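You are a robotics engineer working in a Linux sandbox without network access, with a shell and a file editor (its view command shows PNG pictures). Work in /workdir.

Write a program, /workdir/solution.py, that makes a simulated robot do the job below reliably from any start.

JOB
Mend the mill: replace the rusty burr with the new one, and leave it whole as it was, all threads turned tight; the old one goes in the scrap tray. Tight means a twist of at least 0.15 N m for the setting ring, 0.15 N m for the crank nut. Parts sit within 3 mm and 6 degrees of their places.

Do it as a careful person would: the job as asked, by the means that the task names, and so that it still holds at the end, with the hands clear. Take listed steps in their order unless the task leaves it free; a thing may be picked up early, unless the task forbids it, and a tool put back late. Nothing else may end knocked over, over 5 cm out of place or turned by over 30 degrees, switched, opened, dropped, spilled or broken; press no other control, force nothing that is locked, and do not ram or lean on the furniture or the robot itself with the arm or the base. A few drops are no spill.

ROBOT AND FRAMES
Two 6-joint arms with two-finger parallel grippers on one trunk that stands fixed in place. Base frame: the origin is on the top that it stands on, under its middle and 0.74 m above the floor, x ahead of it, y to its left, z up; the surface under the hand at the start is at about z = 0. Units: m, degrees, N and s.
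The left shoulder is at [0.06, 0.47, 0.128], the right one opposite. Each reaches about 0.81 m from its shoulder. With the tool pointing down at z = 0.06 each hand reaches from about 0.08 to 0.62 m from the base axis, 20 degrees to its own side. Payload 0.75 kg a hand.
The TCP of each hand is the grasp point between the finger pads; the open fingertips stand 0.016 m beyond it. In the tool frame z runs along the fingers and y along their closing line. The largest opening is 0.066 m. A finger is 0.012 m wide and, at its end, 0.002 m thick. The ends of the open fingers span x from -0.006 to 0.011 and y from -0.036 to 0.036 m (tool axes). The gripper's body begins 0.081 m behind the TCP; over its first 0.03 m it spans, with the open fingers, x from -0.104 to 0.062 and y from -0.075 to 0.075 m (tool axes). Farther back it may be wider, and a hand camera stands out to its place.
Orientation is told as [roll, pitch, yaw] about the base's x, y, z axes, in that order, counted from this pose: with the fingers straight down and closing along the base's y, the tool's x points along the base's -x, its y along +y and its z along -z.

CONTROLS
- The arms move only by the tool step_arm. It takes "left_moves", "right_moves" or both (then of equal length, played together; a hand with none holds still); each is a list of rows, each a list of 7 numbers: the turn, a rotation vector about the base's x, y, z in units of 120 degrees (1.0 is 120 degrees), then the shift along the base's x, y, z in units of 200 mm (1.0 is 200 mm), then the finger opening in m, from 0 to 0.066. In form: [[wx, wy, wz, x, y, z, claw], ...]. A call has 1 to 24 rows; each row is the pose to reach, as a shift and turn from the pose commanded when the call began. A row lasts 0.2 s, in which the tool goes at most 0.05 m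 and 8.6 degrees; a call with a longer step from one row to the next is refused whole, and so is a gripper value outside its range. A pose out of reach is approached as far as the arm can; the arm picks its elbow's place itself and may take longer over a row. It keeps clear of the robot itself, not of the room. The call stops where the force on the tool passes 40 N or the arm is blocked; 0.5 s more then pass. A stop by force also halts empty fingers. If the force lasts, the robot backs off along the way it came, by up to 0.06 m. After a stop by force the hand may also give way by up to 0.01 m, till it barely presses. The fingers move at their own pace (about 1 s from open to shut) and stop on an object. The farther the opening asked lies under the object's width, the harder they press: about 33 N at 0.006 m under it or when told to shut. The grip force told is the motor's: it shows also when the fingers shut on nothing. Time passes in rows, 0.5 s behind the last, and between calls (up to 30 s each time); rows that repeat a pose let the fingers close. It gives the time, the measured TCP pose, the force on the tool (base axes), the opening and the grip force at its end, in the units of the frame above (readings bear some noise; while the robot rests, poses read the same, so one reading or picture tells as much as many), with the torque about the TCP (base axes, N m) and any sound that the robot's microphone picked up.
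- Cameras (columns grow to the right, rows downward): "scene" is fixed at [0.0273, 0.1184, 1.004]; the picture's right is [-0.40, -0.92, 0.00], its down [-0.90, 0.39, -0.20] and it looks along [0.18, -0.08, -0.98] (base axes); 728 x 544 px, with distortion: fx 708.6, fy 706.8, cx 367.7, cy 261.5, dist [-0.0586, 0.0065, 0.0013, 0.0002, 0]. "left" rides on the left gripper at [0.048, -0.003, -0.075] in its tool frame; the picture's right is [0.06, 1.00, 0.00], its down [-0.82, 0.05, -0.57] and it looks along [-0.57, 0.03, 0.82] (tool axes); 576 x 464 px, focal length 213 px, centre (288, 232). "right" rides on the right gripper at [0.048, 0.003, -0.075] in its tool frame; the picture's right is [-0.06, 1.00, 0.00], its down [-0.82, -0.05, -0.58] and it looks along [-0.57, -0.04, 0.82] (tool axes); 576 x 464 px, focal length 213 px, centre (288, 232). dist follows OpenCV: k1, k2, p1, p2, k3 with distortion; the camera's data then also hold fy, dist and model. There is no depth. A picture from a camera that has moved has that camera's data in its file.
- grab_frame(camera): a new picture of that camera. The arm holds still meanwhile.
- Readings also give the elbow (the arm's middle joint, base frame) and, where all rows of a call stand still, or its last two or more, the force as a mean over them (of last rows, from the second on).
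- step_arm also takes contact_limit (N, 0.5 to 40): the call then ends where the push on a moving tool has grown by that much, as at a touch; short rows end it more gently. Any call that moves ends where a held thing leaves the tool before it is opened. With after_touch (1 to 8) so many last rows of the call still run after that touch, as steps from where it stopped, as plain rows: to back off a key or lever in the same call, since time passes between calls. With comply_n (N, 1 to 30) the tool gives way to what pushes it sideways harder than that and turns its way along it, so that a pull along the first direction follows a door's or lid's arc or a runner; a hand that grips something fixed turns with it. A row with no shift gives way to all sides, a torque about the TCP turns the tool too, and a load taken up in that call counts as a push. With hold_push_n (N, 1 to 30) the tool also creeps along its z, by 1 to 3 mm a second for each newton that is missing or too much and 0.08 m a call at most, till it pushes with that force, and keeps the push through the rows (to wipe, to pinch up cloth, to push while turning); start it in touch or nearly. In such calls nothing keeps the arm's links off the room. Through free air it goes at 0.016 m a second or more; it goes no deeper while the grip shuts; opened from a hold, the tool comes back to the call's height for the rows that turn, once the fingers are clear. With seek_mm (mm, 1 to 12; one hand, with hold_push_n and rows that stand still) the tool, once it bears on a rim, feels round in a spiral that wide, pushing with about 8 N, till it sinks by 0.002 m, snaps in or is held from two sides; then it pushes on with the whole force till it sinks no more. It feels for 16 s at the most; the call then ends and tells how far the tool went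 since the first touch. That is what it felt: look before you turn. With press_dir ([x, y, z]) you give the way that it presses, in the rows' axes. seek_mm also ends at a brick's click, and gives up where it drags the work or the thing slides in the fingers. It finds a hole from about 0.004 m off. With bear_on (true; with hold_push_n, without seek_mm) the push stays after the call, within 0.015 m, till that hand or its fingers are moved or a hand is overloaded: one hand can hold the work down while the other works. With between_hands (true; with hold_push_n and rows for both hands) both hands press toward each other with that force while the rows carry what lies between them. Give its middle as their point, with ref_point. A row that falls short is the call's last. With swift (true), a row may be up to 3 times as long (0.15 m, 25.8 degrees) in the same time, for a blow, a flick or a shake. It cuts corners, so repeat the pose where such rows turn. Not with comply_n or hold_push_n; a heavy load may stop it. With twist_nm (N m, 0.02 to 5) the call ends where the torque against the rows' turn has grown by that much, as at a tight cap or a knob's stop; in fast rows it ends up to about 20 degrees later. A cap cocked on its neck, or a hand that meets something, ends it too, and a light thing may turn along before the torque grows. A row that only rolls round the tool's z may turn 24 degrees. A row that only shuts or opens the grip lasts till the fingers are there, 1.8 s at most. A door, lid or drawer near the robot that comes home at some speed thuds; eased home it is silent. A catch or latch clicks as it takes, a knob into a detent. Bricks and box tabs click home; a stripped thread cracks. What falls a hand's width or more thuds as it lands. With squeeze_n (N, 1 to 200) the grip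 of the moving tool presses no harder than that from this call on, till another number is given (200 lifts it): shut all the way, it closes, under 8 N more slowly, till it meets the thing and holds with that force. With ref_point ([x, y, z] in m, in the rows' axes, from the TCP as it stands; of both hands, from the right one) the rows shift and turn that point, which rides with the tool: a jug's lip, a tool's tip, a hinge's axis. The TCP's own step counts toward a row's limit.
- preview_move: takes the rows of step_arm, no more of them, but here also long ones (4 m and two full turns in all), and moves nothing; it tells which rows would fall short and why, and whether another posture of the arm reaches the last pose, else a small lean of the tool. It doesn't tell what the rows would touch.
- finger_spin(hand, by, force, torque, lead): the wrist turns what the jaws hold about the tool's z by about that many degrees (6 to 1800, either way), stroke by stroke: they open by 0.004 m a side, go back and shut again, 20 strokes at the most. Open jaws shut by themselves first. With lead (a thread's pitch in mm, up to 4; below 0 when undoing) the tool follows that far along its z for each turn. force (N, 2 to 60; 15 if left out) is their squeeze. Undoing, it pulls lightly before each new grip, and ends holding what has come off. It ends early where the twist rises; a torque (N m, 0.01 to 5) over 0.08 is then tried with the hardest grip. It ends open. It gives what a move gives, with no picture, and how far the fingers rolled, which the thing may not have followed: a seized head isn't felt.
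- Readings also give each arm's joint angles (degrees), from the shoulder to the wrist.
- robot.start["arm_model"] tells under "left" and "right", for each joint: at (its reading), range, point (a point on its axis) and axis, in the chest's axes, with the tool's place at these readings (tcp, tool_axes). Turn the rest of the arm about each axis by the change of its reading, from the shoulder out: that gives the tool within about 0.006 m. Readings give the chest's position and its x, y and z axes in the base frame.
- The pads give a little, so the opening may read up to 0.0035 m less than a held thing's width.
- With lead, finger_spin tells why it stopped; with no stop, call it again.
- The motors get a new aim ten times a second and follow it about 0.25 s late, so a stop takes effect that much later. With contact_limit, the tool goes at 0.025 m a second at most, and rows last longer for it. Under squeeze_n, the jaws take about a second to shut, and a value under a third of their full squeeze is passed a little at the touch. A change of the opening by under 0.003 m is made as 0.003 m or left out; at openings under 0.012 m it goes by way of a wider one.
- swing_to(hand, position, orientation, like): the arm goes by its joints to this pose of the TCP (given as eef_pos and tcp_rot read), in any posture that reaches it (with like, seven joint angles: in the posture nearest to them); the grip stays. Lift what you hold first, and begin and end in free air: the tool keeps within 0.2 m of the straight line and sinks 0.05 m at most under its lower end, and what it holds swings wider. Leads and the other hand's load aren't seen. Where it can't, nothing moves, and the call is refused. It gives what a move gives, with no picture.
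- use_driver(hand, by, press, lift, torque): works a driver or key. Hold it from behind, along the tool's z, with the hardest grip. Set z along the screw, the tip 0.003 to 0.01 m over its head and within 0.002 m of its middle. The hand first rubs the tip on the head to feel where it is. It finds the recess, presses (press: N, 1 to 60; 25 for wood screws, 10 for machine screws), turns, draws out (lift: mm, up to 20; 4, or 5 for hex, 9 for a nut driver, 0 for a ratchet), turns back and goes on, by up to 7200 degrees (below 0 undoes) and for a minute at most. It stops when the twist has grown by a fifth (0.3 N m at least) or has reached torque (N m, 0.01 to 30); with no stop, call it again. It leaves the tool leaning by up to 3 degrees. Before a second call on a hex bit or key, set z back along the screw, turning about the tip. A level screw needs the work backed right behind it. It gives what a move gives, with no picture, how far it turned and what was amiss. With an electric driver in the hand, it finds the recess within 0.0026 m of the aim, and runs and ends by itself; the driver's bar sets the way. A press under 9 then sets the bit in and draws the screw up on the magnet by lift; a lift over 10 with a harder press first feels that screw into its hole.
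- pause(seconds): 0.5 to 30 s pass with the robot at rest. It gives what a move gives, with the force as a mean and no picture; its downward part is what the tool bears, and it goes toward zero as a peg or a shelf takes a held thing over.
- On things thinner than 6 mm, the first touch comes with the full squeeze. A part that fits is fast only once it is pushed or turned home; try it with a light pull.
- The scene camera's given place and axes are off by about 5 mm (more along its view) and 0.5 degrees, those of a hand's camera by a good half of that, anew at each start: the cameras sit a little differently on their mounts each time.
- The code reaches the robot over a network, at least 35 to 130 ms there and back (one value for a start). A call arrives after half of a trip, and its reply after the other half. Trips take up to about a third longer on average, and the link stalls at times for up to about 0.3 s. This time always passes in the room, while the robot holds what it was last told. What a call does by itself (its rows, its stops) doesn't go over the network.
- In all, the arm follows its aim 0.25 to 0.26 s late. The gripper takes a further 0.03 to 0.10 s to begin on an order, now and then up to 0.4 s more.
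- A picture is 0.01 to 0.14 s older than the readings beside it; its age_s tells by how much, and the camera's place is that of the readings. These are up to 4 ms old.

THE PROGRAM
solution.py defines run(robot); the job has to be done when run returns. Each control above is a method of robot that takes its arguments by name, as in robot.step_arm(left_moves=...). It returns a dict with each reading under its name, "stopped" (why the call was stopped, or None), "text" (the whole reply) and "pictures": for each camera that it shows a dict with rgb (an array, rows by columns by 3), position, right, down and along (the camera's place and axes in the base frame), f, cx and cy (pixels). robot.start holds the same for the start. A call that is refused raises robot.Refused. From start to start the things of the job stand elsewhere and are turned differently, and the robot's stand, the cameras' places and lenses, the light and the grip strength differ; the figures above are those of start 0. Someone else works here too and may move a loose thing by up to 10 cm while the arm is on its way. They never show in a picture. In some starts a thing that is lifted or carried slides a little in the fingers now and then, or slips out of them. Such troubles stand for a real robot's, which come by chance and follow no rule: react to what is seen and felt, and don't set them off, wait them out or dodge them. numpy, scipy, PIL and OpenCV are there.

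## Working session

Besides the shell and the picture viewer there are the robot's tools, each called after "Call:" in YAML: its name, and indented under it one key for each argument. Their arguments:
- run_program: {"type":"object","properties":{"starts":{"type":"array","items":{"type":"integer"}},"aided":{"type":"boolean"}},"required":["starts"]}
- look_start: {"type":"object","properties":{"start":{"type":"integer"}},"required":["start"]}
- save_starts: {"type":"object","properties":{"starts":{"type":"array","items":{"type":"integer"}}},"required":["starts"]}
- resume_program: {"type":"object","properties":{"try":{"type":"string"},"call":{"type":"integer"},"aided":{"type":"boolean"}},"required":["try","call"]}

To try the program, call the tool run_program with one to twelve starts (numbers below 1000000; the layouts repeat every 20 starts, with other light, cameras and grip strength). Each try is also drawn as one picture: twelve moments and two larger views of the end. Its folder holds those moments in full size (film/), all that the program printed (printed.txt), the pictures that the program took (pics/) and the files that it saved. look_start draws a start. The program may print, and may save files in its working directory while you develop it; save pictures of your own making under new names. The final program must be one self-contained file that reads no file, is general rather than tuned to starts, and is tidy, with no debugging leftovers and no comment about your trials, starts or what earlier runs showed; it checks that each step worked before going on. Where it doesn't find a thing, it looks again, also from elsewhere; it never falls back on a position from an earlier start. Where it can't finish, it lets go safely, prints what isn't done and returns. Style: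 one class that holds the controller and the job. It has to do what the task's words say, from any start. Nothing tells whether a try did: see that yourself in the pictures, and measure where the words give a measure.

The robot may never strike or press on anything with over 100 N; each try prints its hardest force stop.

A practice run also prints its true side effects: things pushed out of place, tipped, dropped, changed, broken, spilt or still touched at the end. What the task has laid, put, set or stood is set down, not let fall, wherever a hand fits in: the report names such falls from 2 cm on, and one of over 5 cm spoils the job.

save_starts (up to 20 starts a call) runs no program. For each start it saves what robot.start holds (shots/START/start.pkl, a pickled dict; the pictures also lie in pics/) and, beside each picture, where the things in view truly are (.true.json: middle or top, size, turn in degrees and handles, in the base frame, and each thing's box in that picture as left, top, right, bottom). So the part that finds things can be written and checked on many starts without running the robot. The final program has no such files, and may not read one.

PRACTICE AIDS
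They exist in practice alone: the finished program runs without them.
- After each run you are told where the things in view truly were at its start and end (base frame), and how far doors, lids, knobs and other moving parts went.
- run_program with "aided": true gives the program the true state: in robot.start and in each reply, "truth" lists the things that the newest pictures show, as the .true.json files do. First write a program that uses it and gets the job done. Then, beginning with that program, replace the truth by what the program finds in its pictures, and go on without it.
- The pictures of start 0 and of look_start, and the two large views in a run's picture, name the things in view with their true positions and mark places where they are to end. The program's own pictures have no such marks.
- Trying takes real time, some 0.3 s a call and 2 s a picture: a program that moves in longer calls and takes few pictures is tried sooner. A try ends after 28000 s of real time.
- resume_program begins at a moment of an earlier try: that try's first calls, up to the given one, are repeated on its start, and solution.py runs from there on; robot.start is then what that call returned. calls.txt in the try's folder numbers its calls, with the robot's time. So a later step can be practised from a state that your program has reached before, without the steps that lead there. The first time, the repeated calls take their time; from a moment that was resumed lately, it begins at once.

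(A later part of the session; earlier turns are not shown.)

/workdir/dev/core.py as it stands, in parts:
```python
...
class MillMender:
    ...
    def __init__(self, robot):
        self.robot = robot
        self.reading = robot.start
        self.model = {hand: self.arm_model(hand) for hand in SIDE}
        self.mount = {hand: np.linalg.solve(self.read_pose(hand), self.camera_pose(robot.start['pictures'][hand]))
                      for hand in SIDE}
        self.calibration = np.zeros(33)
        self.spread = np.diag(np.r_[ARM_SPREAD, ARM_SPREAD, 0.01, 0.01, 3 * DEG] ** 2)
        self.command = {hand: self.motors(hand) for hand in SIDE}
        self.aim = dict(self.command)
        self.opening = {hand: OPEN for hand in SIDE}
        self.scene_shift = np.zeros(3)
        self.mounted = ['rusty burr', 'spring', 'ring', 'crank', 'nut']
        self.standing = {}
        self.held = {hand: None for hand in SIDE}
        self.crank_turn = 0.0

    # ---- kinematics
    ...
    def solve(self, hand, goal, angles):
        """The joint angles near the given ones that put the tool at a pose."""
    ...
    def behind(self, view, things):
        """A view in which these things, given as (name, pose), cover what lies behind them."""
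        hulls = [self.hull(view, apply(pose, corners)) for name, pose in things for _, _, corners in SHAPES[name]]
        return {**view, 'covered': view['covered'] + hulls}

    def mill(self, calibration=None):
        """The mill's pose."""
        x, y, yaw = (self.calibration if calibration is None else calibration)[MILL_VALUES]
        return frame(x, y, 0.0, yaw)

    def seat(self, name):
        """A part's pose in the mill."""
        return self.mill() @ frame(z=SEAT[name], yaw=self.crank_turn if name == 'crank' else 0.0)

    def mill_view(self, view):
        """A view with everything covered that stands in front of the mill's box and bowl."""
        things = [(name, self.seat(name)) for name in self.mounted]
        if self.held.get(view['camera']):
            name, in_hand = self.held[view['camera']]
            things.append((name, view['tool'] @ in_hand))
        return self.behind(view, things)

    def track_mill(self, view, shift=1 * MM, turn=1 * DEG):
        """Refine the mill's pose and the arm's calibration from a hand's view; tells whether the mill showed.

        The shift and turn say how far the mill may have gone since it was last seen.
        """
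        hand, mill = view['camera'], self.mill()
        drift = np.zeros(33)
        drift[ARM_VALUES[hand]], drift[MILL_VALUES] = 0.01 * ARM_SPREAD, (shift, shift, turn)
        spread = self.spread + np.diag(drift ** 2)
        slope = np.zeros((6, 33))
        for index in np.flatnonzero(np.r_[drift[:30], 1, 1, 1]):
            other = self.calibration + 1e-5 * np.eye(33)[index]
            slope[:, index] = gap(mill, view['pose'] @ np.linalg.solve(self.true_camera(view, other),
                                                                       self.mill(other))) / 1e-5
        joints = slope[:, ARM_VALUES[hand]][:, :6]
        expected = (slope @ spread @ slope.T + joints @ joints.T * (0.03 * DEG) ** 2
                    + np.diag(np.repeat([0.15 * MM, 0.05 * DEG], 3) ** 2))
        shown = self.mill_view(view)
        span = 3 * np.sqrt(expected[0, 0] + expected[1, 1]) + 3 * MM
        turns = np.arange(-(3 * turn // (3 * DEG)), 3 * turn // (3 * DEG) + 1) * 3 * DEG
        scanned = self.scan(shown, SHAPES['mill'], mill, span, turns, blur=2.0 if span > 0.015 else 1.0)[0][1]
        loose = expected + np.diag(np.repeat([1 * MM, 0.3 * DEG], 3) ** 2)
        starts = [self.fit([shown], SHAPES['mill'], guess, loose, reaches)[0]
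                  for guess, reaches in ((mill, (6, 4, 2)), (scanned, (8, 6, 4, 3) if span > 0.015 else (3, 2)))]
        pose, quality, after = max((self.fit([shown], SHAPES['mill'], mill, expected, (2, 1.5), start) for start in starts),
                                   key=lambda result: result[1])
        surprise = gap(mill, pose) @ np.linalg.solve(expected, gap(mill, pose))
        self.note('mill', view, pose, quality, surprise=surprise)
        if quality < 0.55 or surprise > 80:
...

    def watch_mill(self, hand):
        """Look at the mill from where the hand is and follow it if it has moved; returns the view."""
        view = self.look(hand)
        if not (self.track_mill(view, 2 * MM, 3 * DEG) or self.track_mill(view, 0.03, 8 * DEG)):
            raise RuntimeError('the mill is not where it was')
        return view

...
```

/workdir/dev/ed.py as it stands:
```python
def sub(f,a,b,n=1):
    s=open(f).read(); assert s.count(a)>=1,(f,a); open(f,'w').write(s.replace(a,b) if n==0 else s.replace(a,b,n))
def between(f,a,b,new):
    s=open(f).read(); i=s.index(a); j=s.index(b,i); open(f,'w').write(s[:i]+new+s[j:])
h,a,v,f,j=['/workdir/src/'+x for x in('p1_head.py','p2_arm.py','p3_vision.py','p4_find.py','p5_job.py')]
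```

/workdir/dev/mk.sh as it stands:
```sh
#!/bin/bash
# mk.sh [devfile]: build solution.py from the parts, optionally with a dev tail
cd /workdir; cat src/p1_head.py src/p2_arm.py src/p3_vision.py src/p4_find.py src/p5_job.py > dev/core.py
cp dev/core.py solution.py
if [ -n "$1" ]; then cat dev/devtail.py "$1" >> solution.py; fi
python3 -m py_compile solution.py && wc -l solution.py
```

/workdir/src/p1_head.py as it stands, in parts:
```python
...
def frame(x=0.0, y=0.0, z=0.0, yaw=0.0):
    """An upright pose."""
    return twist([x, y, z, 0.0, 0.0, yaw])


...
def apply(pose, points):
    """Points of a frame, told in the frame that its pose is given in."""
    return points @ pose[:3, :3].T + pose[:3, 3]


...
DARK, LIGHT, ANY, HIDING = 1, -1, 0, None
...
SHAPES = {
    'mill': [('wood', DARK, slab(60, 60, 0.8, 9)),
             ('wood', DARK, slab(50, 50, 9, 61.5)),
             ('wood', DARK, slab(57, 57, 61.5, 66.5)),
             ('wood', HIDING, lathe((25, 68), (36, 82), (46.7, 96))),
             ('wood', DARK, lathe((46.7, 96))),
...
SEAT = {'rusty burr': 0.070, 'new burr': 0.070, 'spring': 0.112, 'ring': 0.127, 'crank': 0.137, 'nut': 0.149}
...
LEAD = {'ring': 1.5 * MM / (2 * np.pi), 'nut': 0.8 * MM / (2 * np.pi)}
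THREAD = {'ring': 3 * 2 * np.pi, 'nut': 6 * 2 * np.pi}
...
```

View /workdir/v/a.png

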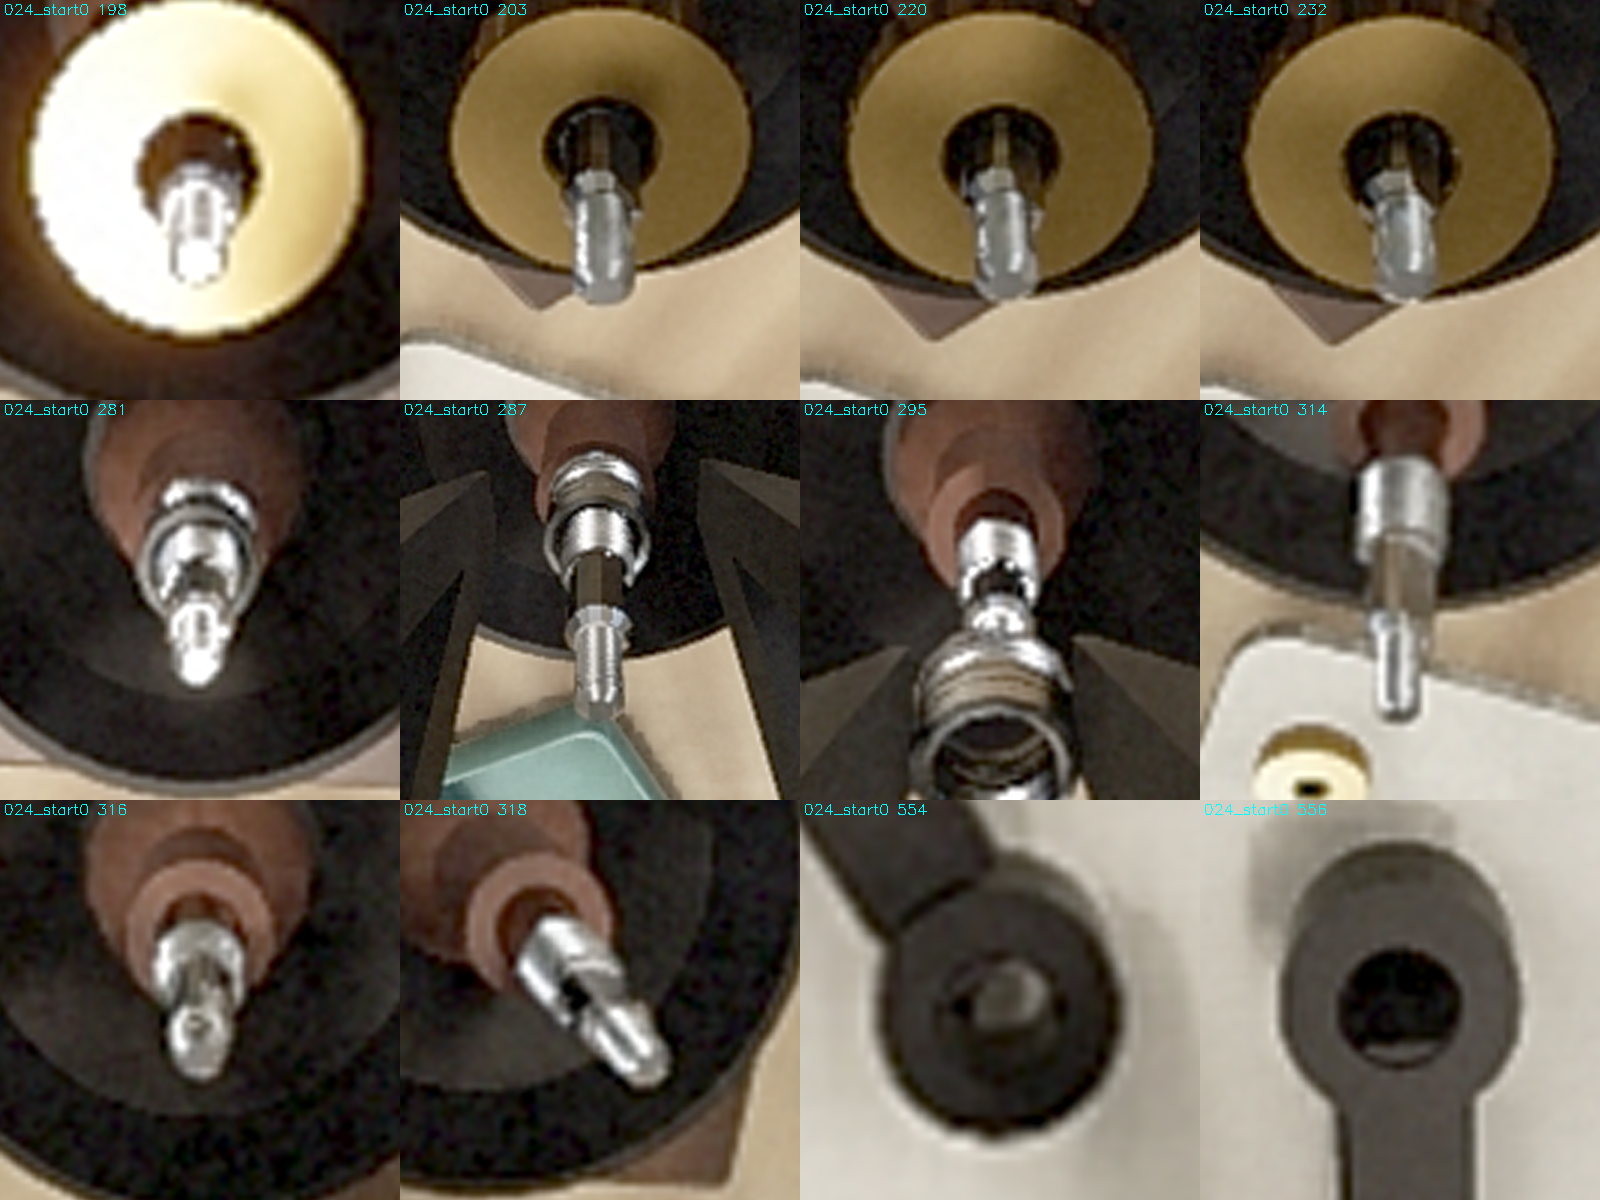

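```bash
cd /workdir; grep -n "crank_turn = 0.0" src/*; python3 - <<'E'
exec(open('/workdir/dev/ed.py').read())
x=h if "self.crank_turn = 0.0" in open(h).read() else a
s=open(x).read(); open(x,'w').write(s.replace("        self.crank_turn = 0.0","        self.crank_turn = 0.0\n        self.unscrewed = {name: 0.0 for name in THREAD}",1))
between(f,"    def seat(","    def track_mill(",'''    def seat(self, name):
        """A part's pose in the mill."""
        risen = LEAD[name] * np.clip(self.unscrewed[name], 0.0, THREAD[name]) if name in THREAD else 0.0
        return self.mill() @ frame(z=SEAT[name] + risen, yaw=self.crank_turn if name == 'crank' else 0.0)

    def mill_shape(self):
        """The mill with its parts; of these, only the threaded ones sit truly enough to be fitted."""
        shape = list(SHAPES['mill'])
        for name in self.mounted:
            place = np.linalg.solve(self.mill(), self.seat(name))
            shape += [(name + colour, contrast if name in THREAD and colour != 'bore' else HIDING, apply(place, corners))
                      for colour, contrast, corners in SHAPES[name]]
        return shape if 'nut' in self.mounted else shape + SHAPES['tip']

    def mill_view(self, view):
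        """A hand's view in which the held part covers what lies behind it."""
        held = self.held[view['camera']]
        return self.behind(view, [(held[0], view['tool'] @ held[1])] if held else [])

''')
sub(f,"        shown = self.mill_view(view)\n","        shown, shape = self.mill_view(view), self.mill_shape()\n")
s=open(f).read(); i=s.index("    def track_mill("); k=s.index("    def watch_mill(")
open(f,'w').write(s[:i]+s[i:k].replace("SHAPES['mill']","shape")+s[k:])
E
dev/mk.sh; time python3 dev/b5.py 024_start10 024_start3 024_start0 | sed 's/;/\n/g' | sed -E 's/  +/ /g' | grep -v "^$"
```

```text
src/p2_arm.py:21:        self.crank_turn = 0.0
src/p5_job.py:320:        self.crank_turn = 0.0 if name == 'crank' else self.crank_turn
1205 solution.py
024_start10 plain
 cal [ 0.3 -0.9 0.7 -0.7 -1.0 3.4] [ 0.3 1.6 3.0] [0.2, -0.4, -0.06]
 159 nut q0.41 [-1.1 -0.9 3.9 -0.2 -0.4 -0.3]
 192 crank q0.46 [-1.2 -0.1 1.4 -0.5 -0.2 0.1]
 285 ring q0.55 [ 0.2 0.9 4.0 0.3 0.6 -0.5]
 316 spring q0.60 [ 3.2 0.3 -3.2 0.2 -0.8 0.0]
 395 new burr q0.70 [ 0.3 0.2 0.3 0.4 -0.1 -0.1]
 437 spring q0.70 [ 2.7 -0.4 -3.6 -0.9 -0.5 0.0]
 482 ring q0.73 [ 0.7 -0.2 1.3 0.8 -0.2 0.3]
 617 crank q0.61 [ 2.7 -0.1 -1.8 1.0 -0.5 0.4]
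 631 crank q0.73 [ 1.7 0.2 -0.4 0.5 1.1 0.1]
 636 crank q0.57 [ 0.7 -0.2 -0.7 0.3 -0.2 -0.4]
 677 nut q0.71 [ 1.0 0.2 1.1 0.7 -0.8 0.1]
 q [0.66, 0.73, 0.86] S [ 1.9 6.4 26.6]
024_start10 parts
 cal [ 0.2 -0.3 0.4 -0.6 -1.0 3.4] [ 0.4 1.2 3.1] [0.16, -0.43, -0.08]
 159 nut q0.54 [ 1.1 0.2 -1.3 -0.7 -0.0 -0.0]
 192 crank q0.44 [-1.7 -0.6 1.6 -1.2 0.2 0.9]
 285 ring q0.54 [ 0.1 0.8 3.5 0.5 2.0 0.3]
 316 spring q0.64 [ 2.8 0.3 -3.5 -0.2 -0.8 0.0]
 395 new burr q0.70 [ 0.1 0.3 0.0 0.3 -0.3 0.0]
 437 spring q0.70 [ 2.4 -0.4 -3.7 -1.1 -0.7 0.0]
 482 ring q0.74 [ 0.4 -0.1 1.2 0.9 -0.4 0.2]
 617 crank q0.72 [ 2.1 -0.5 -1.0 0.4 0.1 0.6]
 631 crank q0.74 [ 1.4 -0.2 -1.1 0.5 0.7 0.4]
 636 crank q0.69 [ 1.8 -0.4 -0.8 0.6 0.2 0.0]
 677 nut q0.70 [ 0.5 -0.0 0.6 0.8 -1.0 0.0]
 q [0.57, 0.68, 0.77] S [ 2.5 6.8 17.1]
024_start3 plain
 cal [ 0.1 -0.3 0.4 0.8 -1.3 1.8] [-1.3 0.5 7.5] [0.31, -0.15, -0.02]
 135 nut q0.84 [ 1.2 0.4 0.5 0.7 0.3 0.0]
 166 crank q0.42 [-2.6 0.3 3.4 -0.1 0.8 -0.0]
 246 ring q0.72 [ 1.4 -0.1 0.1 -0.1 0.7 0.1]
 274 spring q0.60 [ 1.1 0.5 -1.9 -0.1 -0.3 0.1]
 358 new burr q0.69 [ 1.7 0.5 0.6 0.5 0.3 0.0]
 402 spring q0.52 [ 1.0 -0.1 -1.4 -0.6 -0.0 0.0]
 439 ring q0.49 [-1.8 0.4 6.1 0.6 -0.5 0.2]
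 553 crank q0.57 [ 2.0 0.6 -0.2 0.4 0.3 -0.1]
 562 crank q0.56 [ 1.3 1.1 0.3 0.6 0.8 0.5]
 575 crank q0.55 [ 1.9 0.7 0.0 0.5 0.6 0.4]
 606 nut q0.92 [ 1.2 1.0 1.0 0.2 -0.3 0.0]
 q [0.77, 0.87, 0.92] S [ 0.9 5.6 15.0]
024_start3 parts
 cal [-0.1 0.3 -0.1 0.8 -1.1 1.8] [-1.2 -0.9 7.4] [0.01, -0.19, -0.04]
 135 nut q0.84 [ 0.3 0.2 -0.3 0.8 -0.1 -0.1]
 166 crank q0.47 [-2.6 0.2 4.7 0.5 2.0 0.2]
 246 ring q0.73 [ 0.7 -0.0 0.1 -0.2 0.4 0.0]
 274 spring q0.57 [ 1.1 0.7 -0.9 0.4 -0.5 0.1]
 358 new burr q0.70 [ 0.5 0.7 0.3 0.5 -0.2 0.1]
 402 spring q0.59 [ 0.4 0.4 0.4 1.7 -0.3 -0.1]
 439 ring q0.75 [ 0.5 0.6 1.3 1.0 -1.2 0.1]
 553 crank q0.59 [ 0.6 0.6 -0.2 0.4 -0.2 -0.2]
 562 crank q0.57 [-0.1 1.2 0.1 0.8 0.2 0.5]
 575 crank q0.55 [ 0.7 0.8 -0.2 0.7 0.0 0.4]
 606 nut q0.92 [-0.3 1.1 0.7 0.2 -0.8 0.1]
 q [0.6, 0.71, 0.81] S [ 1.1 5.7 12.6]
024_start0 plain
 cal [-0.7 -0.6 -0.1 2.4 1.1 -1.5] [-2.4 4.2 2.6] [0.44, 0.23, 0.08]
 147 nut q0.84 [ 1.1 0.8 0.9 0.7 0.3 -0.1]
 183 crank q0.46 [-3.4 -0.6 3.7 -0.2 1.1 -0.1]
 265 ring q0.78 [ 1.1 0.1 0.5 0.4 -0.2 0.1]
 295 spring q0.59 [ 0.9 0.2 -1.6 0.6 -0.1 -0.0]
 379 new burr q0.34 [ 2.3 -0.1 -3.3 -0.1 -2.1 -0.1]
 417 spring q0.64 [ 1.3 -0.1 -0.2 -0.3 0.1 -0.1]
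 454 ring q0.37 [-0.9 0.5 0.4 0.7 0.1 -0.2]
 570 crank q0.66 [ 1.5 -0.0 -0.2 1.3 0.2 0.4]
 606 nut q0.47 [-0.3 0.9 1.8 -0.3 0.3 0.1]
 q [0.83, 0.89, 0.93] S [ 1.0 3.7 18.6]
024_start0 parts
 cal [-0.7 -0.3 -0.2 2.5 1.1 -1.6] [-1.9 2.6 2.0] [0.05, 0.14, -0.01]
 147 nut q0.85 [ 0.2 0.6 0.4 0.8 -0.0 0.1]
 183 crank q0.42 [ 0.4 -0.3 2.3 -0.1 1.4 0.1]
 265 ring q0.78 [ 0.5 -0.0 0.5 0.4 -0.5 0.1]
 295 spring q0.66 [ 1.7 -0.1 -1.7 -0.4 0.3 0.2]
 379 new burr q0.74 [ 1.0 0.3 1.8 0.2 -0.8 0.0]
 417 spring q0.67 [ 0.4 0.4 -0.3 -0.3 -0.1 0.0]
 454 ring q0.63 [ 0.7 0.6 1.6 0.3 -0.5 -0.6]
 570 crank q0.65 [ 0.5 0.2 -0.3 1.1 -0.3 0.4]
 606 nut q0.92 [ 0.4 -0.2 1.2 0.5 -0.8 -0.1]
 q [0.64, 0.69, 0.84] S [ 1.1 5.4 11.8]
real	1m0.738s
user	0m58.905s
sys	0m1.778s
```

View /workdir/v/a.png

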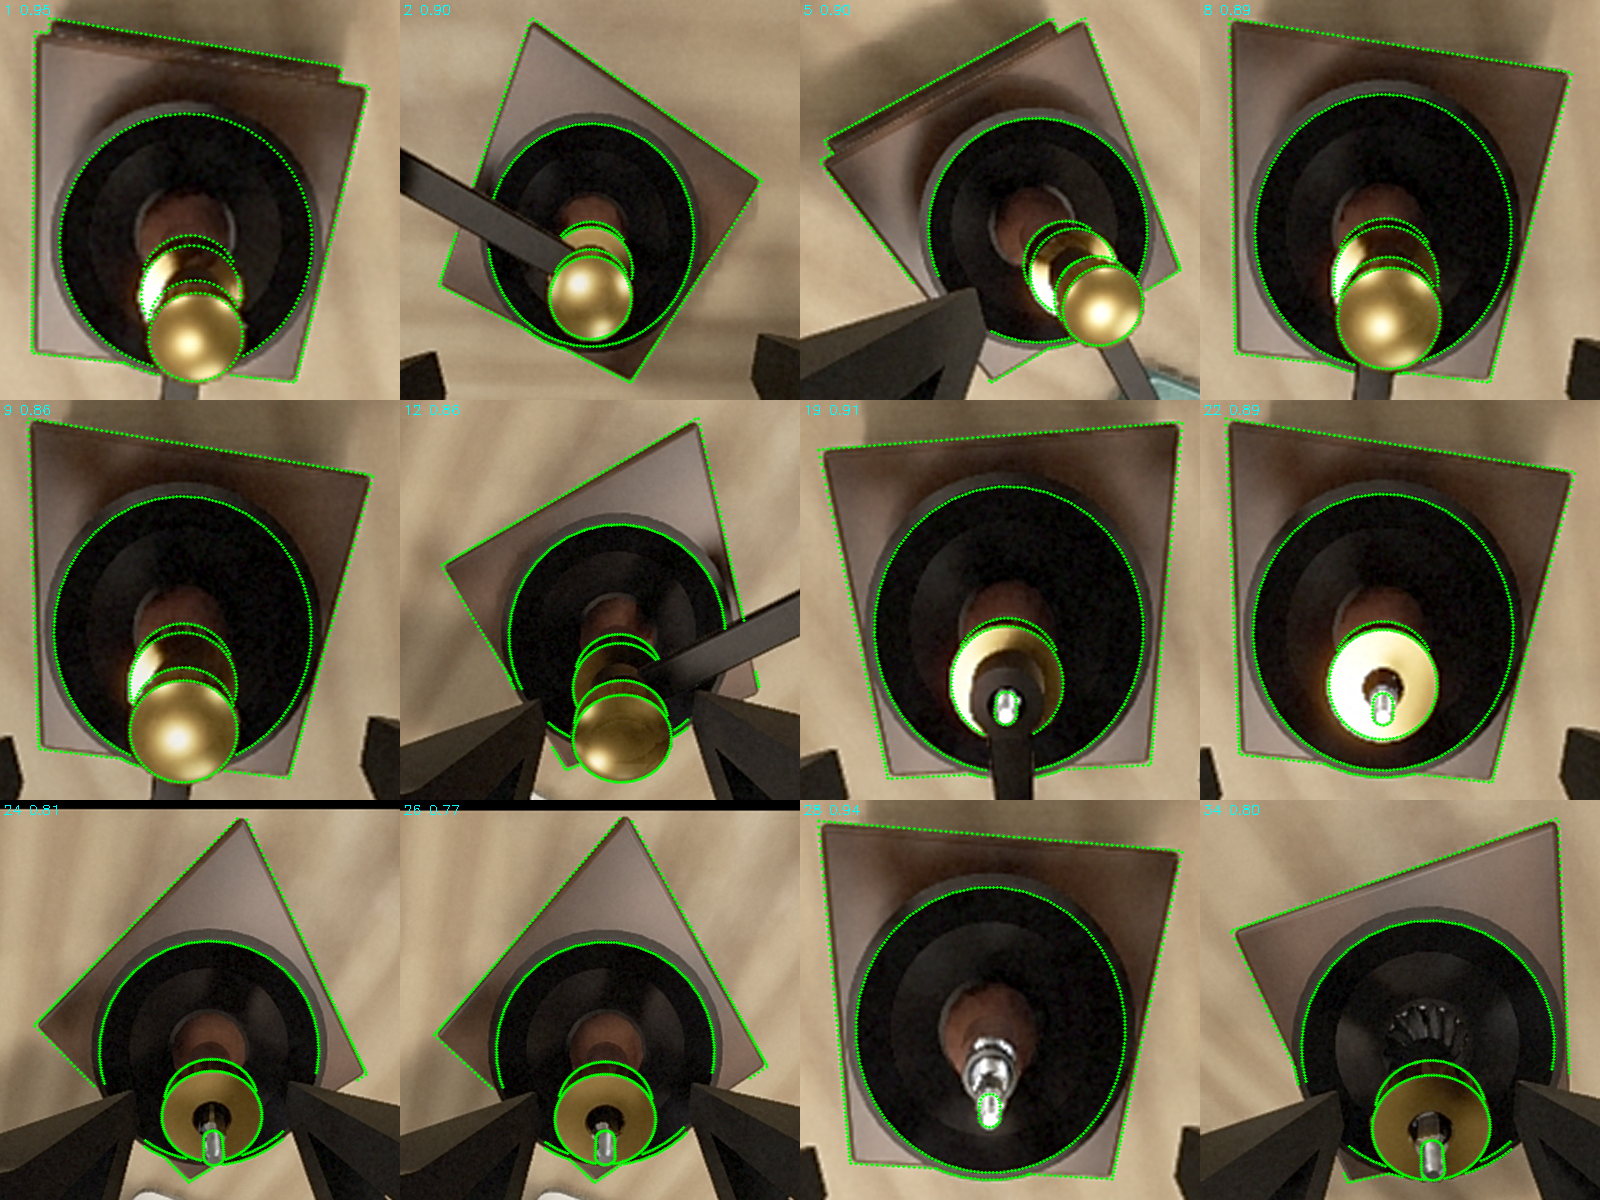

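```bash
cd /workdir; wc -l src/*.py; cat src/p1_head.py src/p2_arm.py
```

```text
  138 src/p1_head.py
  248 src/p2_arm.py
  152 src/p3_vision.py
  169 src/p4_find.py
  498 src/p5_job.py
 1205 total
"""Mend the spice mill: swap its rusty burr for the new one and build it up again.

The right hand takes the mill apart, parks the parts on the board and puts them back; the left hand
lifts the rusty burr into the scrap tray. Things are found by fitting the outlines of simple solids
to the edges in the pictures. Every view of the mill also refines a calibration of the arm that
looks, since the motors' readings alone are off by more than the parts' play.

Poses are 4 x 4 matrices in the base frame; lengths are in metres and angles in radians, except in
the tables of shapes, which are in millimetres. A thing's frame lies in the middle of its foot.
"""
import cv2
import numpy as np
from scipy.spatial.transform import Rotation

MM = 1e-3
DEG = np.pi / 180


def frame(x=0.0, y=0.0, z=0.0, yaw=0.0):
    """An upright pose."""
    return twist([x, y, z, 0.0, 0.0, yaw])


def twist(six):
    """The pose that has a shift and a rotation vector."""
    pose = np.eye(4)
    pose[:3, :3] = cv2.Rodrigues(np.array(six[3:], float))[0]
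    pose[:3, 3] = six[:3]
    return pose


def gap(start, end):
    """The shift and rotation vector from one pose to another, in the first one's axes."""
    between = np.linalg.solve(start, end)
    return np.r_[between[:3, 3], Rotation.from_matrix(between[:3, :3]).as_rotvec()]


def apply(pose, points):
    """Points of a frame, told in the frame that its pose is given in."""
    return points @ pose[:3, :3].T + pose[:3, 3]


def wrap(angle):
    """The same direction within half a turn of zero."""
    return (angle + np.pi) % (2 * np.pi) - np.pi


def heading(pose):
    """The direction of a pose's x axis, seen from above."""
    return np.arctan2(pose[1, 0], pose[0, 0])


def lathe(*profile, x=0.0):
    """The corners of a round solid from its (radius, height) pairs."""
    turn = np.exp(2j * np.pi * np.arange(40) / 40)
    return np.concatenate([np.c_[x + r * turn.real, r * turn.imag, np.full(40, z)] for r, z in profile]) * MM


def slab(half_x, half_y, low, high, corner=0.0, x=0.0):
    """The corners of a block, rounded at its upright edges if asked."""
    rim = lathe((corner, low), (corner, high))[::1 if corner else 40]
    return np.concatenate([rim + np.array([x + i * (half_x - corner), j * (half_y - corner), 0]) * MM
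                           for i in (-1, 1) for j in (-1, 1)])


# A shape is a list of convex pieces from the bottom up: (colour, how it looks against what lies
# around it, corners). Pieces of one colour show no edge against each other.
DARK, LIGHT, ANY, HIDING = 1, -1, 0, None
BURR = [('flutes', ANY, lathe((17.3, 0), (17.3, 1.5), (10, 20))),
        ('flutes', ANY, lathe((9.5, 20), (9.5, 42))),
        ('top', ANY, lathe((9.5, 42))),
        ('bore', DARK, lathe((5.5, 42)))]
SHAPES = {
    'mill': [('wood', DARK, slab(60, 60, 0.8, 9)),
             ('wood', DARK, slab(50, 50, 9, 61.5)),
             ('wood', DARK, slab(57, 57, 61.5, 66.5)),
             ('wood', HIDING, lathe((25, 68), (36, 82), (46.7, 96))),
             ('wood', DARK, lathe((46.7, 96))),
             ('bowl', DARK, lathe((43.7, 96))),
             ('shaft', HIDING, lathe((5, 90), (5, 137), (4, 149)))],
    'tip': [('steel', ANY, lathe((2.5, 150), (2.5, 158.8), (1.5, 160)))],
    'rusty burr': BURR,
    'new burr': BURR,
    'spring': [('coil', ANY, lathe((7.7, 0), (7.7, 15.5))),
               ('bore', ANY, lathe((6, 15.5)))],
    'ring': [('side', ANY, lathe((15, 0), (15, 10))),
             ('top', ANY, lathe((14.8, 10))),
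             ('bore', ANY, lathe((5.2, 10)))],
    'crank': [('iron', DARK, lathe((9.5, 0), (9.5, 12))),
              ('iron', DARK, slab(44, 5.5, 7, 12, x=44)),
              ('bore', ANY, lathe((4.6, 12))),
              ('knob', ANY, lathe((5, 13), (9.5, 22), (12, 31), (7, 40), x=82))],
    'nut': [('brass', ANY, lathe((8, 0), (8, 11))),
            ('brass', ANY, lathe((12.3, 11), (12.3, 20))),
            ('dome', ANY, lathe((12.1, 20), (8, 22.6)))],
    'board': [('white', LIGHT, slab(110, 90, 8, 8, corner=12))],
    'tray': [('teal', ANY, slab(55, 45, 24, 24, corner=12))],
}
FINGER = np.array([(11, 0, 16), (11, 3, 16), (-6, 0, 16), (-6, 3, 16),
                   (22, 0, -70), (22, 60, -70), (-22, 0, -70), (-22, 60, -70)]) * MM

# For each part: its foot's height in the mill, the grasp point's height over its foot, its width
# there, and the squeeze in N that it is carried with.
SEAT = {'rusty burr': 0.070, 'new burr': 0.070, 'spring': 0.112, 'ring': 0.127, 'crank': 0.137, 'nut': 0.149}
GRASP = {'rusty burr': 0.044, 'new burr': 0.044, 'spring': 0.019, 'ring': 0.016, 'crank': 0.018, 'nut': 0.020}
WIDTH = {'rusty burr': 0.0187, 'new burr': 0.0187, 'spring': 0.0153, 'ring': 0.029, 'crank': 0.0188, 'nut': 0.0228}
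SQUEEZE = {'rusty burr': 25, 'new burr': 25, 'spring': 12, 'ring': 25, 'crank': 25, 'nut': 25}
# How far the threaded parts rise per radian, and how far they turn from their seat till they are free.
LEAD = {'ring': 1.5 * MM / (2 * np.pi), 'nut': 0.8 * MM / (2 * np.pi)}
THREAD = {'ring': 3 * 2 * np.pi, 'nut': 6 * 2 * np.pi}
# Upright posts (x, y, radius, top) that stand for a thing when the hand needs room.
POSTS = {'rusty burr': [(0, 0, 17.5, 10), (0, 0, 10, 42)], 'new burr': [(0, 0, 17.5, 10), (0, 0, 10, 42)],
         'spring': [(0, 0, 8, 16)], 'ring': [(0, 0, 15, 10)], 'nut': [(0, 0, 12, 23)],
         'crank': [(0, 0, 10, 12), (21, 0, 7, 12), (42, 0, 7, 12), (62, 0, 7, 12), (82, 0, 12, 40)],
         'mill': [(0, 0, 84, 67), (0, 0, 47, 96), (0, 0, 5, 160)],
         'board': [(0, 43, 4, 17), (0, -43, 4, 17)], 'tray': []}
SHAFT_TOP = 0.160
KNOB = np.array([0.082, 0.0, 0.030])
BOARD_TOP = 0.008
TRAY_FLOOR = 0.004

SIDE = {'left': -1, 'right': 1}
JOINTS = [0, 1, 3, 4, 5, 6]
FINGERS_DOWN = np.diag([-1.0, 1.0, -1.0, 1.0])
FINGERTIP = 0.016
WRIST = 0.200
REACH = 0.595
OPEN = 0.066
ROLL_LIMIT = 160 * DEG
TRAVEL = 0.235
# Joint by joint: how far the command must lead per N m of the arm's weight, and against friction.
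SAG = np.array([0, -0.14, -0.15, 0, -0.5, 0]) * DEG
FRICTION = np.array([0.1, 0.6, 0.2, 0.12, 0.12, 0.0]) * DEG
# The calibration holds, for each arm, 6 joint offsets, 3 compliances and the camera's mount; then
# come the mill's x, y and yaw. These are the spreads of an arm's values before any look.
ARM_SPREAD = np.r_[[1.5 * DEG] * 6, 0.05 * DEG, 0.1 * DEG, 0.3 * DEG, [3 * MM] * 3, [0.35 * DEG] * 3]
ARM_VALUES = {'left': slice(0, 15), 'right': slice(15, 30)}
MILL_VALUES = slice(30, 33)


class MillMender:
    """The controller of both arms, and the job."""

    def __init__(self, robot):
        self.robot = robot
        self.reading = robot.start
        self.model = {hand: self.arm_model(hand) for hand in SIDE}
        self.mount = {hand: np.linalg.solve(self.read_pose(hand), self.camera_pose(robot.start['pictures'][hand]))
                      for hand in SIDE}
        self.calibration = np.zeros(33)
        self.spread = np.diag(np.r_[ARM_SPREAD, ARM_SPREAD, 0.01, 0.01, 3 * DEG] ** 2)
        self.command = {hand: self.motors(hand) for hand in SIDE}
        self.aim = dict(self.command)
        self.opening = {hand: OPEN for hand in SIDE}
        self.scene_shift = np.zeros(3)
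        self.mounted = ['rusty burr', 'spring', 'ring', 'crank', 'nut']
        self.standing = {}
        self.held = {hand: None for hand in SIDE}
        self.crank_turn = 0.0
        self.unscrewed = {name: 0.0 for name in THREAD}

    # ---- kinematics

    def arm_model(self, hand):
        """An arm's joints as (reading, point, axis) and its tool's pose at these readings."""
        given = self.reading['arm_model'][hand]
        chest = np.array(self.reading['chest position'])
        points, axes = np.array(given['point'])[JOINTS] + chest, np.array(given['axis'])[JOINTS]
        tool = np.eye(4)
        tool[:3, :3] = Rotation.from_matrix(np.array(given['tool_axes']).T).as_matrix()
        tool[:3, 3] = points[5] = given['tcp'] + chest
        axes[5] = tool[:3, 2] * np.sign(axes[5] @ tool[:3, 2])
        return list(zip(np.radians(given['at'])[JOINTS], points, axes / np.linalg.norm(axes, axis=1)[:, None])), tool

    def chain(self, hand, angles):
        """The tool's pose, and the joints' points and axes, at these angles."""
        joints, tool = self.model[hand]
        pose, points, axes = np.eye(4), [], []
        for (rest, point, axis), angle in zip(joints, angles):
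            points.append(apply(pose, point))
            axes.append(pose[:3, :3] @ axis)
            turn = twist(np.r_[0, 0, 0, axis * (angle - rest)])
            turn[:3, 3] = point - turn[:3, :3] @ point
            pose = pose @ turn
        return pose @ tool, np.array(points), np.array(axes)

    def solve(self, hand, goal, angles):
        """The joint angles near the given ones that put the tool at a pose."""
        for _ in range(60):
            pose, points, axes = self.chain(hand, angles)
            miss = (gap(pose, goal).reshape(2, 3) @ pose[:3, :3].T).ravel()
            if np.abs(miss).max() < 1e-6:
                return angles
            step = np.linalg.solve(np.c_[np.cross(axes, pose[:3, 3] - points), axes].T, miss)
            angles = angles + step * min(1, 0.25 / np.abs(step).max())
        raise RuntimeError(f'a pose is out of the {hand} arm\'s reach')

    def load(self, hand, angles):
        """The torques that the arm's own weight puts on its joints."""
        pose, points, axes = self.chain(hand, angles)
        links = ((1, 7.85, points[1] + points[2]), (2, 7.36, points[2] + points[4]), (4, 8.83, points[4] + pose[:3, 3]))
        torques = np.zeros(6)
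        for last, weight, ends in links:
            torques[:last + 1] += (np.cross(ends / 2 - points, (0, 0, -weight)) * axes).sum(1)[:last + 1]
        return torques

    def offsets(self, hand, angles, calibration):
        """How far the joints truly stand from the motors' readings."""
        values = calibration[ARM_VALUES[hand]]
        return values[:6] + np.array([0, values[6], values[7], 0, values[8], 0]) * self.load(hand, angles)

    def true_pose(self, hand, angles, calibration):
        """Where the tool truly is at these readings."""
        return self.chain(hand, angles + self.offsets(hand, angles, calibration))[0]

    def read_pose(self, hand):
        """The tool's pose as the motors tell it."""
        pose = frame(*self.reading[hand + '_eef_pos'])
        pose[:3, :3] = Rotation.from_euler('xyz', self.reading[hand + '_tcp_rot'], degrees=True).as_matrix()
        return pose @ FINGERS_DOWN

    def motors(self, hand):
        """The joints' readings, refined by the tool's pose, which is told more finely."""
        return self.solve(hand, self.read_pose(hand), np.radians(self.reading[hand + '_joint angles'])[JOINTS])

    def tool(self, hand):
        """Where the tool truly is now."""
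        return self.true_pose(hand, self.motors(hand), self.calibration)

    def shoulder(self, hand):
        """The point that an arm's reach counts from."""
        return self.model[hand][0][1][1]

    def bearing(self, hand, pose):
        """The direction from a shoulder to a pose, seen from above."""
        x, y, _ = pose[:3, 3] - self.shoulder(hand)
        return np.arctan2(y, x)

    def stretch(self, hand, pose):
        """How far the wrist is from the shoulder with the tool at a pose."""
        return np.linalg.norm(apply(pose, np.array([0, 0, -WRIST])) - self.shoulder(hand))

    def reachable(self, hand, pose, pivot=None):
        """A tool pose, leant about a point (the TCP unless given) just enough to be in reach."""
        bearing = self.bearing(hand, pose)
        pivot = frame(*(pose[:3, 3] if pivot is None else pivot), bearing)
        for lean in np.arange(0, 50, 0.25) * DEG:
            leant = pivot @ twist([0, 0, 0, 0, -lean, 0]) @ np.linalg.solve(pivot, pose)
            if self.stretch(hand, leant) <= REACH:
                return leant
        raise RuntimeError(f'a place is out of the {hand} arm\'s reach')

    def motors_for(self, hand, pose):
        """The readings at which the tool truly has this pose."""
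        bearing = self.bearing(hand, pose)
        roll = wrap(bearing - heading(pose @ FINGERS_DOWN))
        angles = self.solve(hand, pose, np.array([SIDE[hand] * bearing, 0.3, 1.2, 0.0, 1.5, SIDE[hand] * roll]))
        angles = angles - self.offsets(hand, angles, self.calibration)
        angles[5] = np.clip(angles[5], -170 * DEG, 170 * DEG)
        return angles

    @staticmethod
    def pointing_down(point, yaw, lean=0.0):
        """A tool pose with the fingers down, leant about their closing line if asked."""
        return frame(*point, yaw) @ twist([0, 0, 0, 0, -lean, 0]) @ FINGERS_DOWN

    # ---- motion

    def call(self, name, **arguments):
        """Use one of the robot's controls and keep its readings."""
        self.reading = getattr(self.robot, name)(**arguments)
        return self.reading

    def rows_between(self, hand, start, end, pace):
        """How many rows it takes to go from one set of joint angles to another."""
        if np.abs(end - start)[:5].max() < 1e-9:
            return max(1, int(np.ceil(abs(end[5] - start[5]) / (22 * DEG))))
        poses = [self.chain(hand, angles)[0] for angles in np.linspace(start, end, 5)]
        parts = np.array([gap(*pair) for pair in zip(poses, poses[1:])]).reshape(4, 2, 3)
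        return max(1, int(np.ceil(4 * (np.linalg.norm(parts, axis=2) / (pace, 7.8 * DEG)).max())))

    def drive(self, hand, targets, pace=0.035, rest=0, **options):
        """Run an arm's command through these joint angles, at most pace metres a row."""
        path = [self.command[hand]]
        for target in targets:
            path += list(np.linspace(path[-1], target, self.rows_between(hand, path[-1], target, pace) + 1)[1:])
        path = path[1:] + path[-1:] * rest
        for first in range(0, len(path), 24):
            start = self.chain(hand, self.command[hand])[0]
            rows, before = [], np.zeros(3)
            for angles in path[first:first + 24]:
                shift, turn = gap(start, self.chain(hand, angles)[0]).reshape(2, 3) @ start[:3, :3].T
                if np.linalg.norm(turn - before) > np.pi:
                    turn = turn * (1 - 2 * np.pi / np.linalg.norm(turn))
                rows.append([*(turn / (120 * DEG)).tolist(), *(shift / 0.2).tolist(), self.opening[hand]])
                before = turn
            reply = self.call('step_arm', **{hand + '_moves': rows}, **options)
            self.command[hand] = angles
            if reply['stopped'] or any('out of reach' in key for key in reply):
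                self.command[hand] = self.aim[hand] = self.motors(hand)
                raise RuntimeError(f'the {hand} arm stopped: {reply["stopped"] or "out of reach"}')

    def command_for(self, hand, angles, way=0.0):
        """The command under which the joints come to rest at these angles, arriving from the given way (-1 to 1)."""
        return angles + SAG * self.load(hand, angles) + way * FRICTION

    def move(self, hand, *poses, **options):
        """Take the tool through true poses."""
        targets, before = [], self.motors(hand)
        for pose in poses:
            angles = self.motors_for(hand, pose)
            targets.append(self.command_for(hand, angles, np.clip((angles - before) / (0.1 * DEG), -1, 1)))
            before = self.aim[hand] = angles
        self.drive(hand, targets, **options)

    @staticmethod
    def line(start, end):
        """Poses along the straight way to the end, a centimetre apart at most."""
        six = gap(start, end)
        return [start @ twist(six * share) for share in np.linspace(0, 1, 2 + int(np.linalg.norm(six[:3]) / 0.01))[1:]]

    def settle(self, hand, pose, tolerance=0.5 * MM):
        """Bring the tool to rest at a pose in free air, correcting what friction leaves over."""
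        goal = self.aim[hand] = self.motors_for(hand, pose)
        extra = np.zeros(6)
        for _ in range(8):
            now = self.tool(hand)
            miss = pose[:3, 3] - now[:3, 3]
            if np.hypot(*miss[:2]) < tolerance and abs(miss[2]) < 3 * tolerance and \
                    np.abs(gap(now, pose)[3:]).max() < DEG:
                break
            before = goal - self.motors(hand)
            way = np.sign(before) * (np.abs(before) > np.array([0.03, 0.05, 0.05, 0.08, 0.08, 0.5]) * DEG)
            self.drive(hand, [self.command_for(hand, goal, way) + extra], rest=1)
            extra = extra + 0.5 * np.clip(goal - self.motors(hand), -0.2 * DEG, 0.2 * DEG)

    def ease(self, hand):
        """Take the lead against friction out of the command, so that the arm bears on nothing."""
        eased = self.command_for(hand, self.aim[hand])
        if not np.allclose(eased, self.command[hand], atol=1e-5):
            self.drive(hand, [eased])

    def roll(self, hand, angle):
        """Turn the tool about its own axis, anticlockwise seen from above."""
        relaxed = self.command_for(hand, self.aim[hand])
        turn = np.array([0, 0, 0, 0, 0, -SIDE[hand] * angle])
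        self.aim[hand] = self.aim[hand] + turn
        self.drive(hand, [relaxed, relaxed + turn][np.allclose(relaxed, self.command[hand], atol=1e-5):], rest=1)

    def fingers(self, hand, opening, **options):
        """Open or shut the fingers."""
        self.opening[hand] = min(opening, OPEN)
        self.drive(hand, [self.command[hand]], **options)

    def swing(self, hand, pose):
        """Swing an arm to a pose by its joints; after that its command is known exactly."""
        self.aim[hand] = self.motors_for(hand, pose)
        angles = self.command_for(hand, self.aim[hand])
        goal = self.chain(hand, angles)[0] @ FINGERS_DOWN
        reply = self.call('swing_to', hand=hand, position=goal[:3, 3].tolist(),
                          orientation=Rotation.from_matrix(goal[:3, :3]).as_euler('xyz', degrees=True).tolist(),
                          like=np.degrees(np.insert(angles, 2, 0.0)).tolist())
        self.command[hand] = self.motors(hand) if reply['stopped'] else angles

    def rise(self, hand, height):
        """Lift the tool straight up to a height, unless it is there."""
        start = self.tool(hand)
        if start[2, 3] < height - 5 * MM:
            end = frame(z=height - start[2, 3]) @ start
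            self.move(hand, *(self.reachable(hand, pose) for pose in self.line(start, end)[::-2][::-1]), pace=0.025)

    def travel(self, hand, pose):
        """Go to a pose from above, high enough to pass over the mill if the way leads near it."""
        start = self.tool(hand)
        track = np.linspace(start[:2, 3], pose[:2, 3], 12)
        near = np.linalg.norm(track - self.mill()[:2, 3], axis=1).min() < 0.16
        height = max(TRAVEL if near else 0.115, min(start[2, 3], pose[2, 3]))
        self.rise(hand, height)
        above = self.reachable(hand, frame(z=max(0.0, height - pose[2, 3])) @ pose)
        self.move(hand, above, *(self.reachable(hand, step) for step in self.line(above, pose)[::-3][::-1]))

    def park(self, hand):
        """Put an arm aside, out of the other's way and out of the scene camera's sight."""
        self.rise(hand, TRAVEL)
        self.swing(hand, self.pointing_down(self.shoulder(hand) + (0.28, 0.0, 0.13), 0.0))
```

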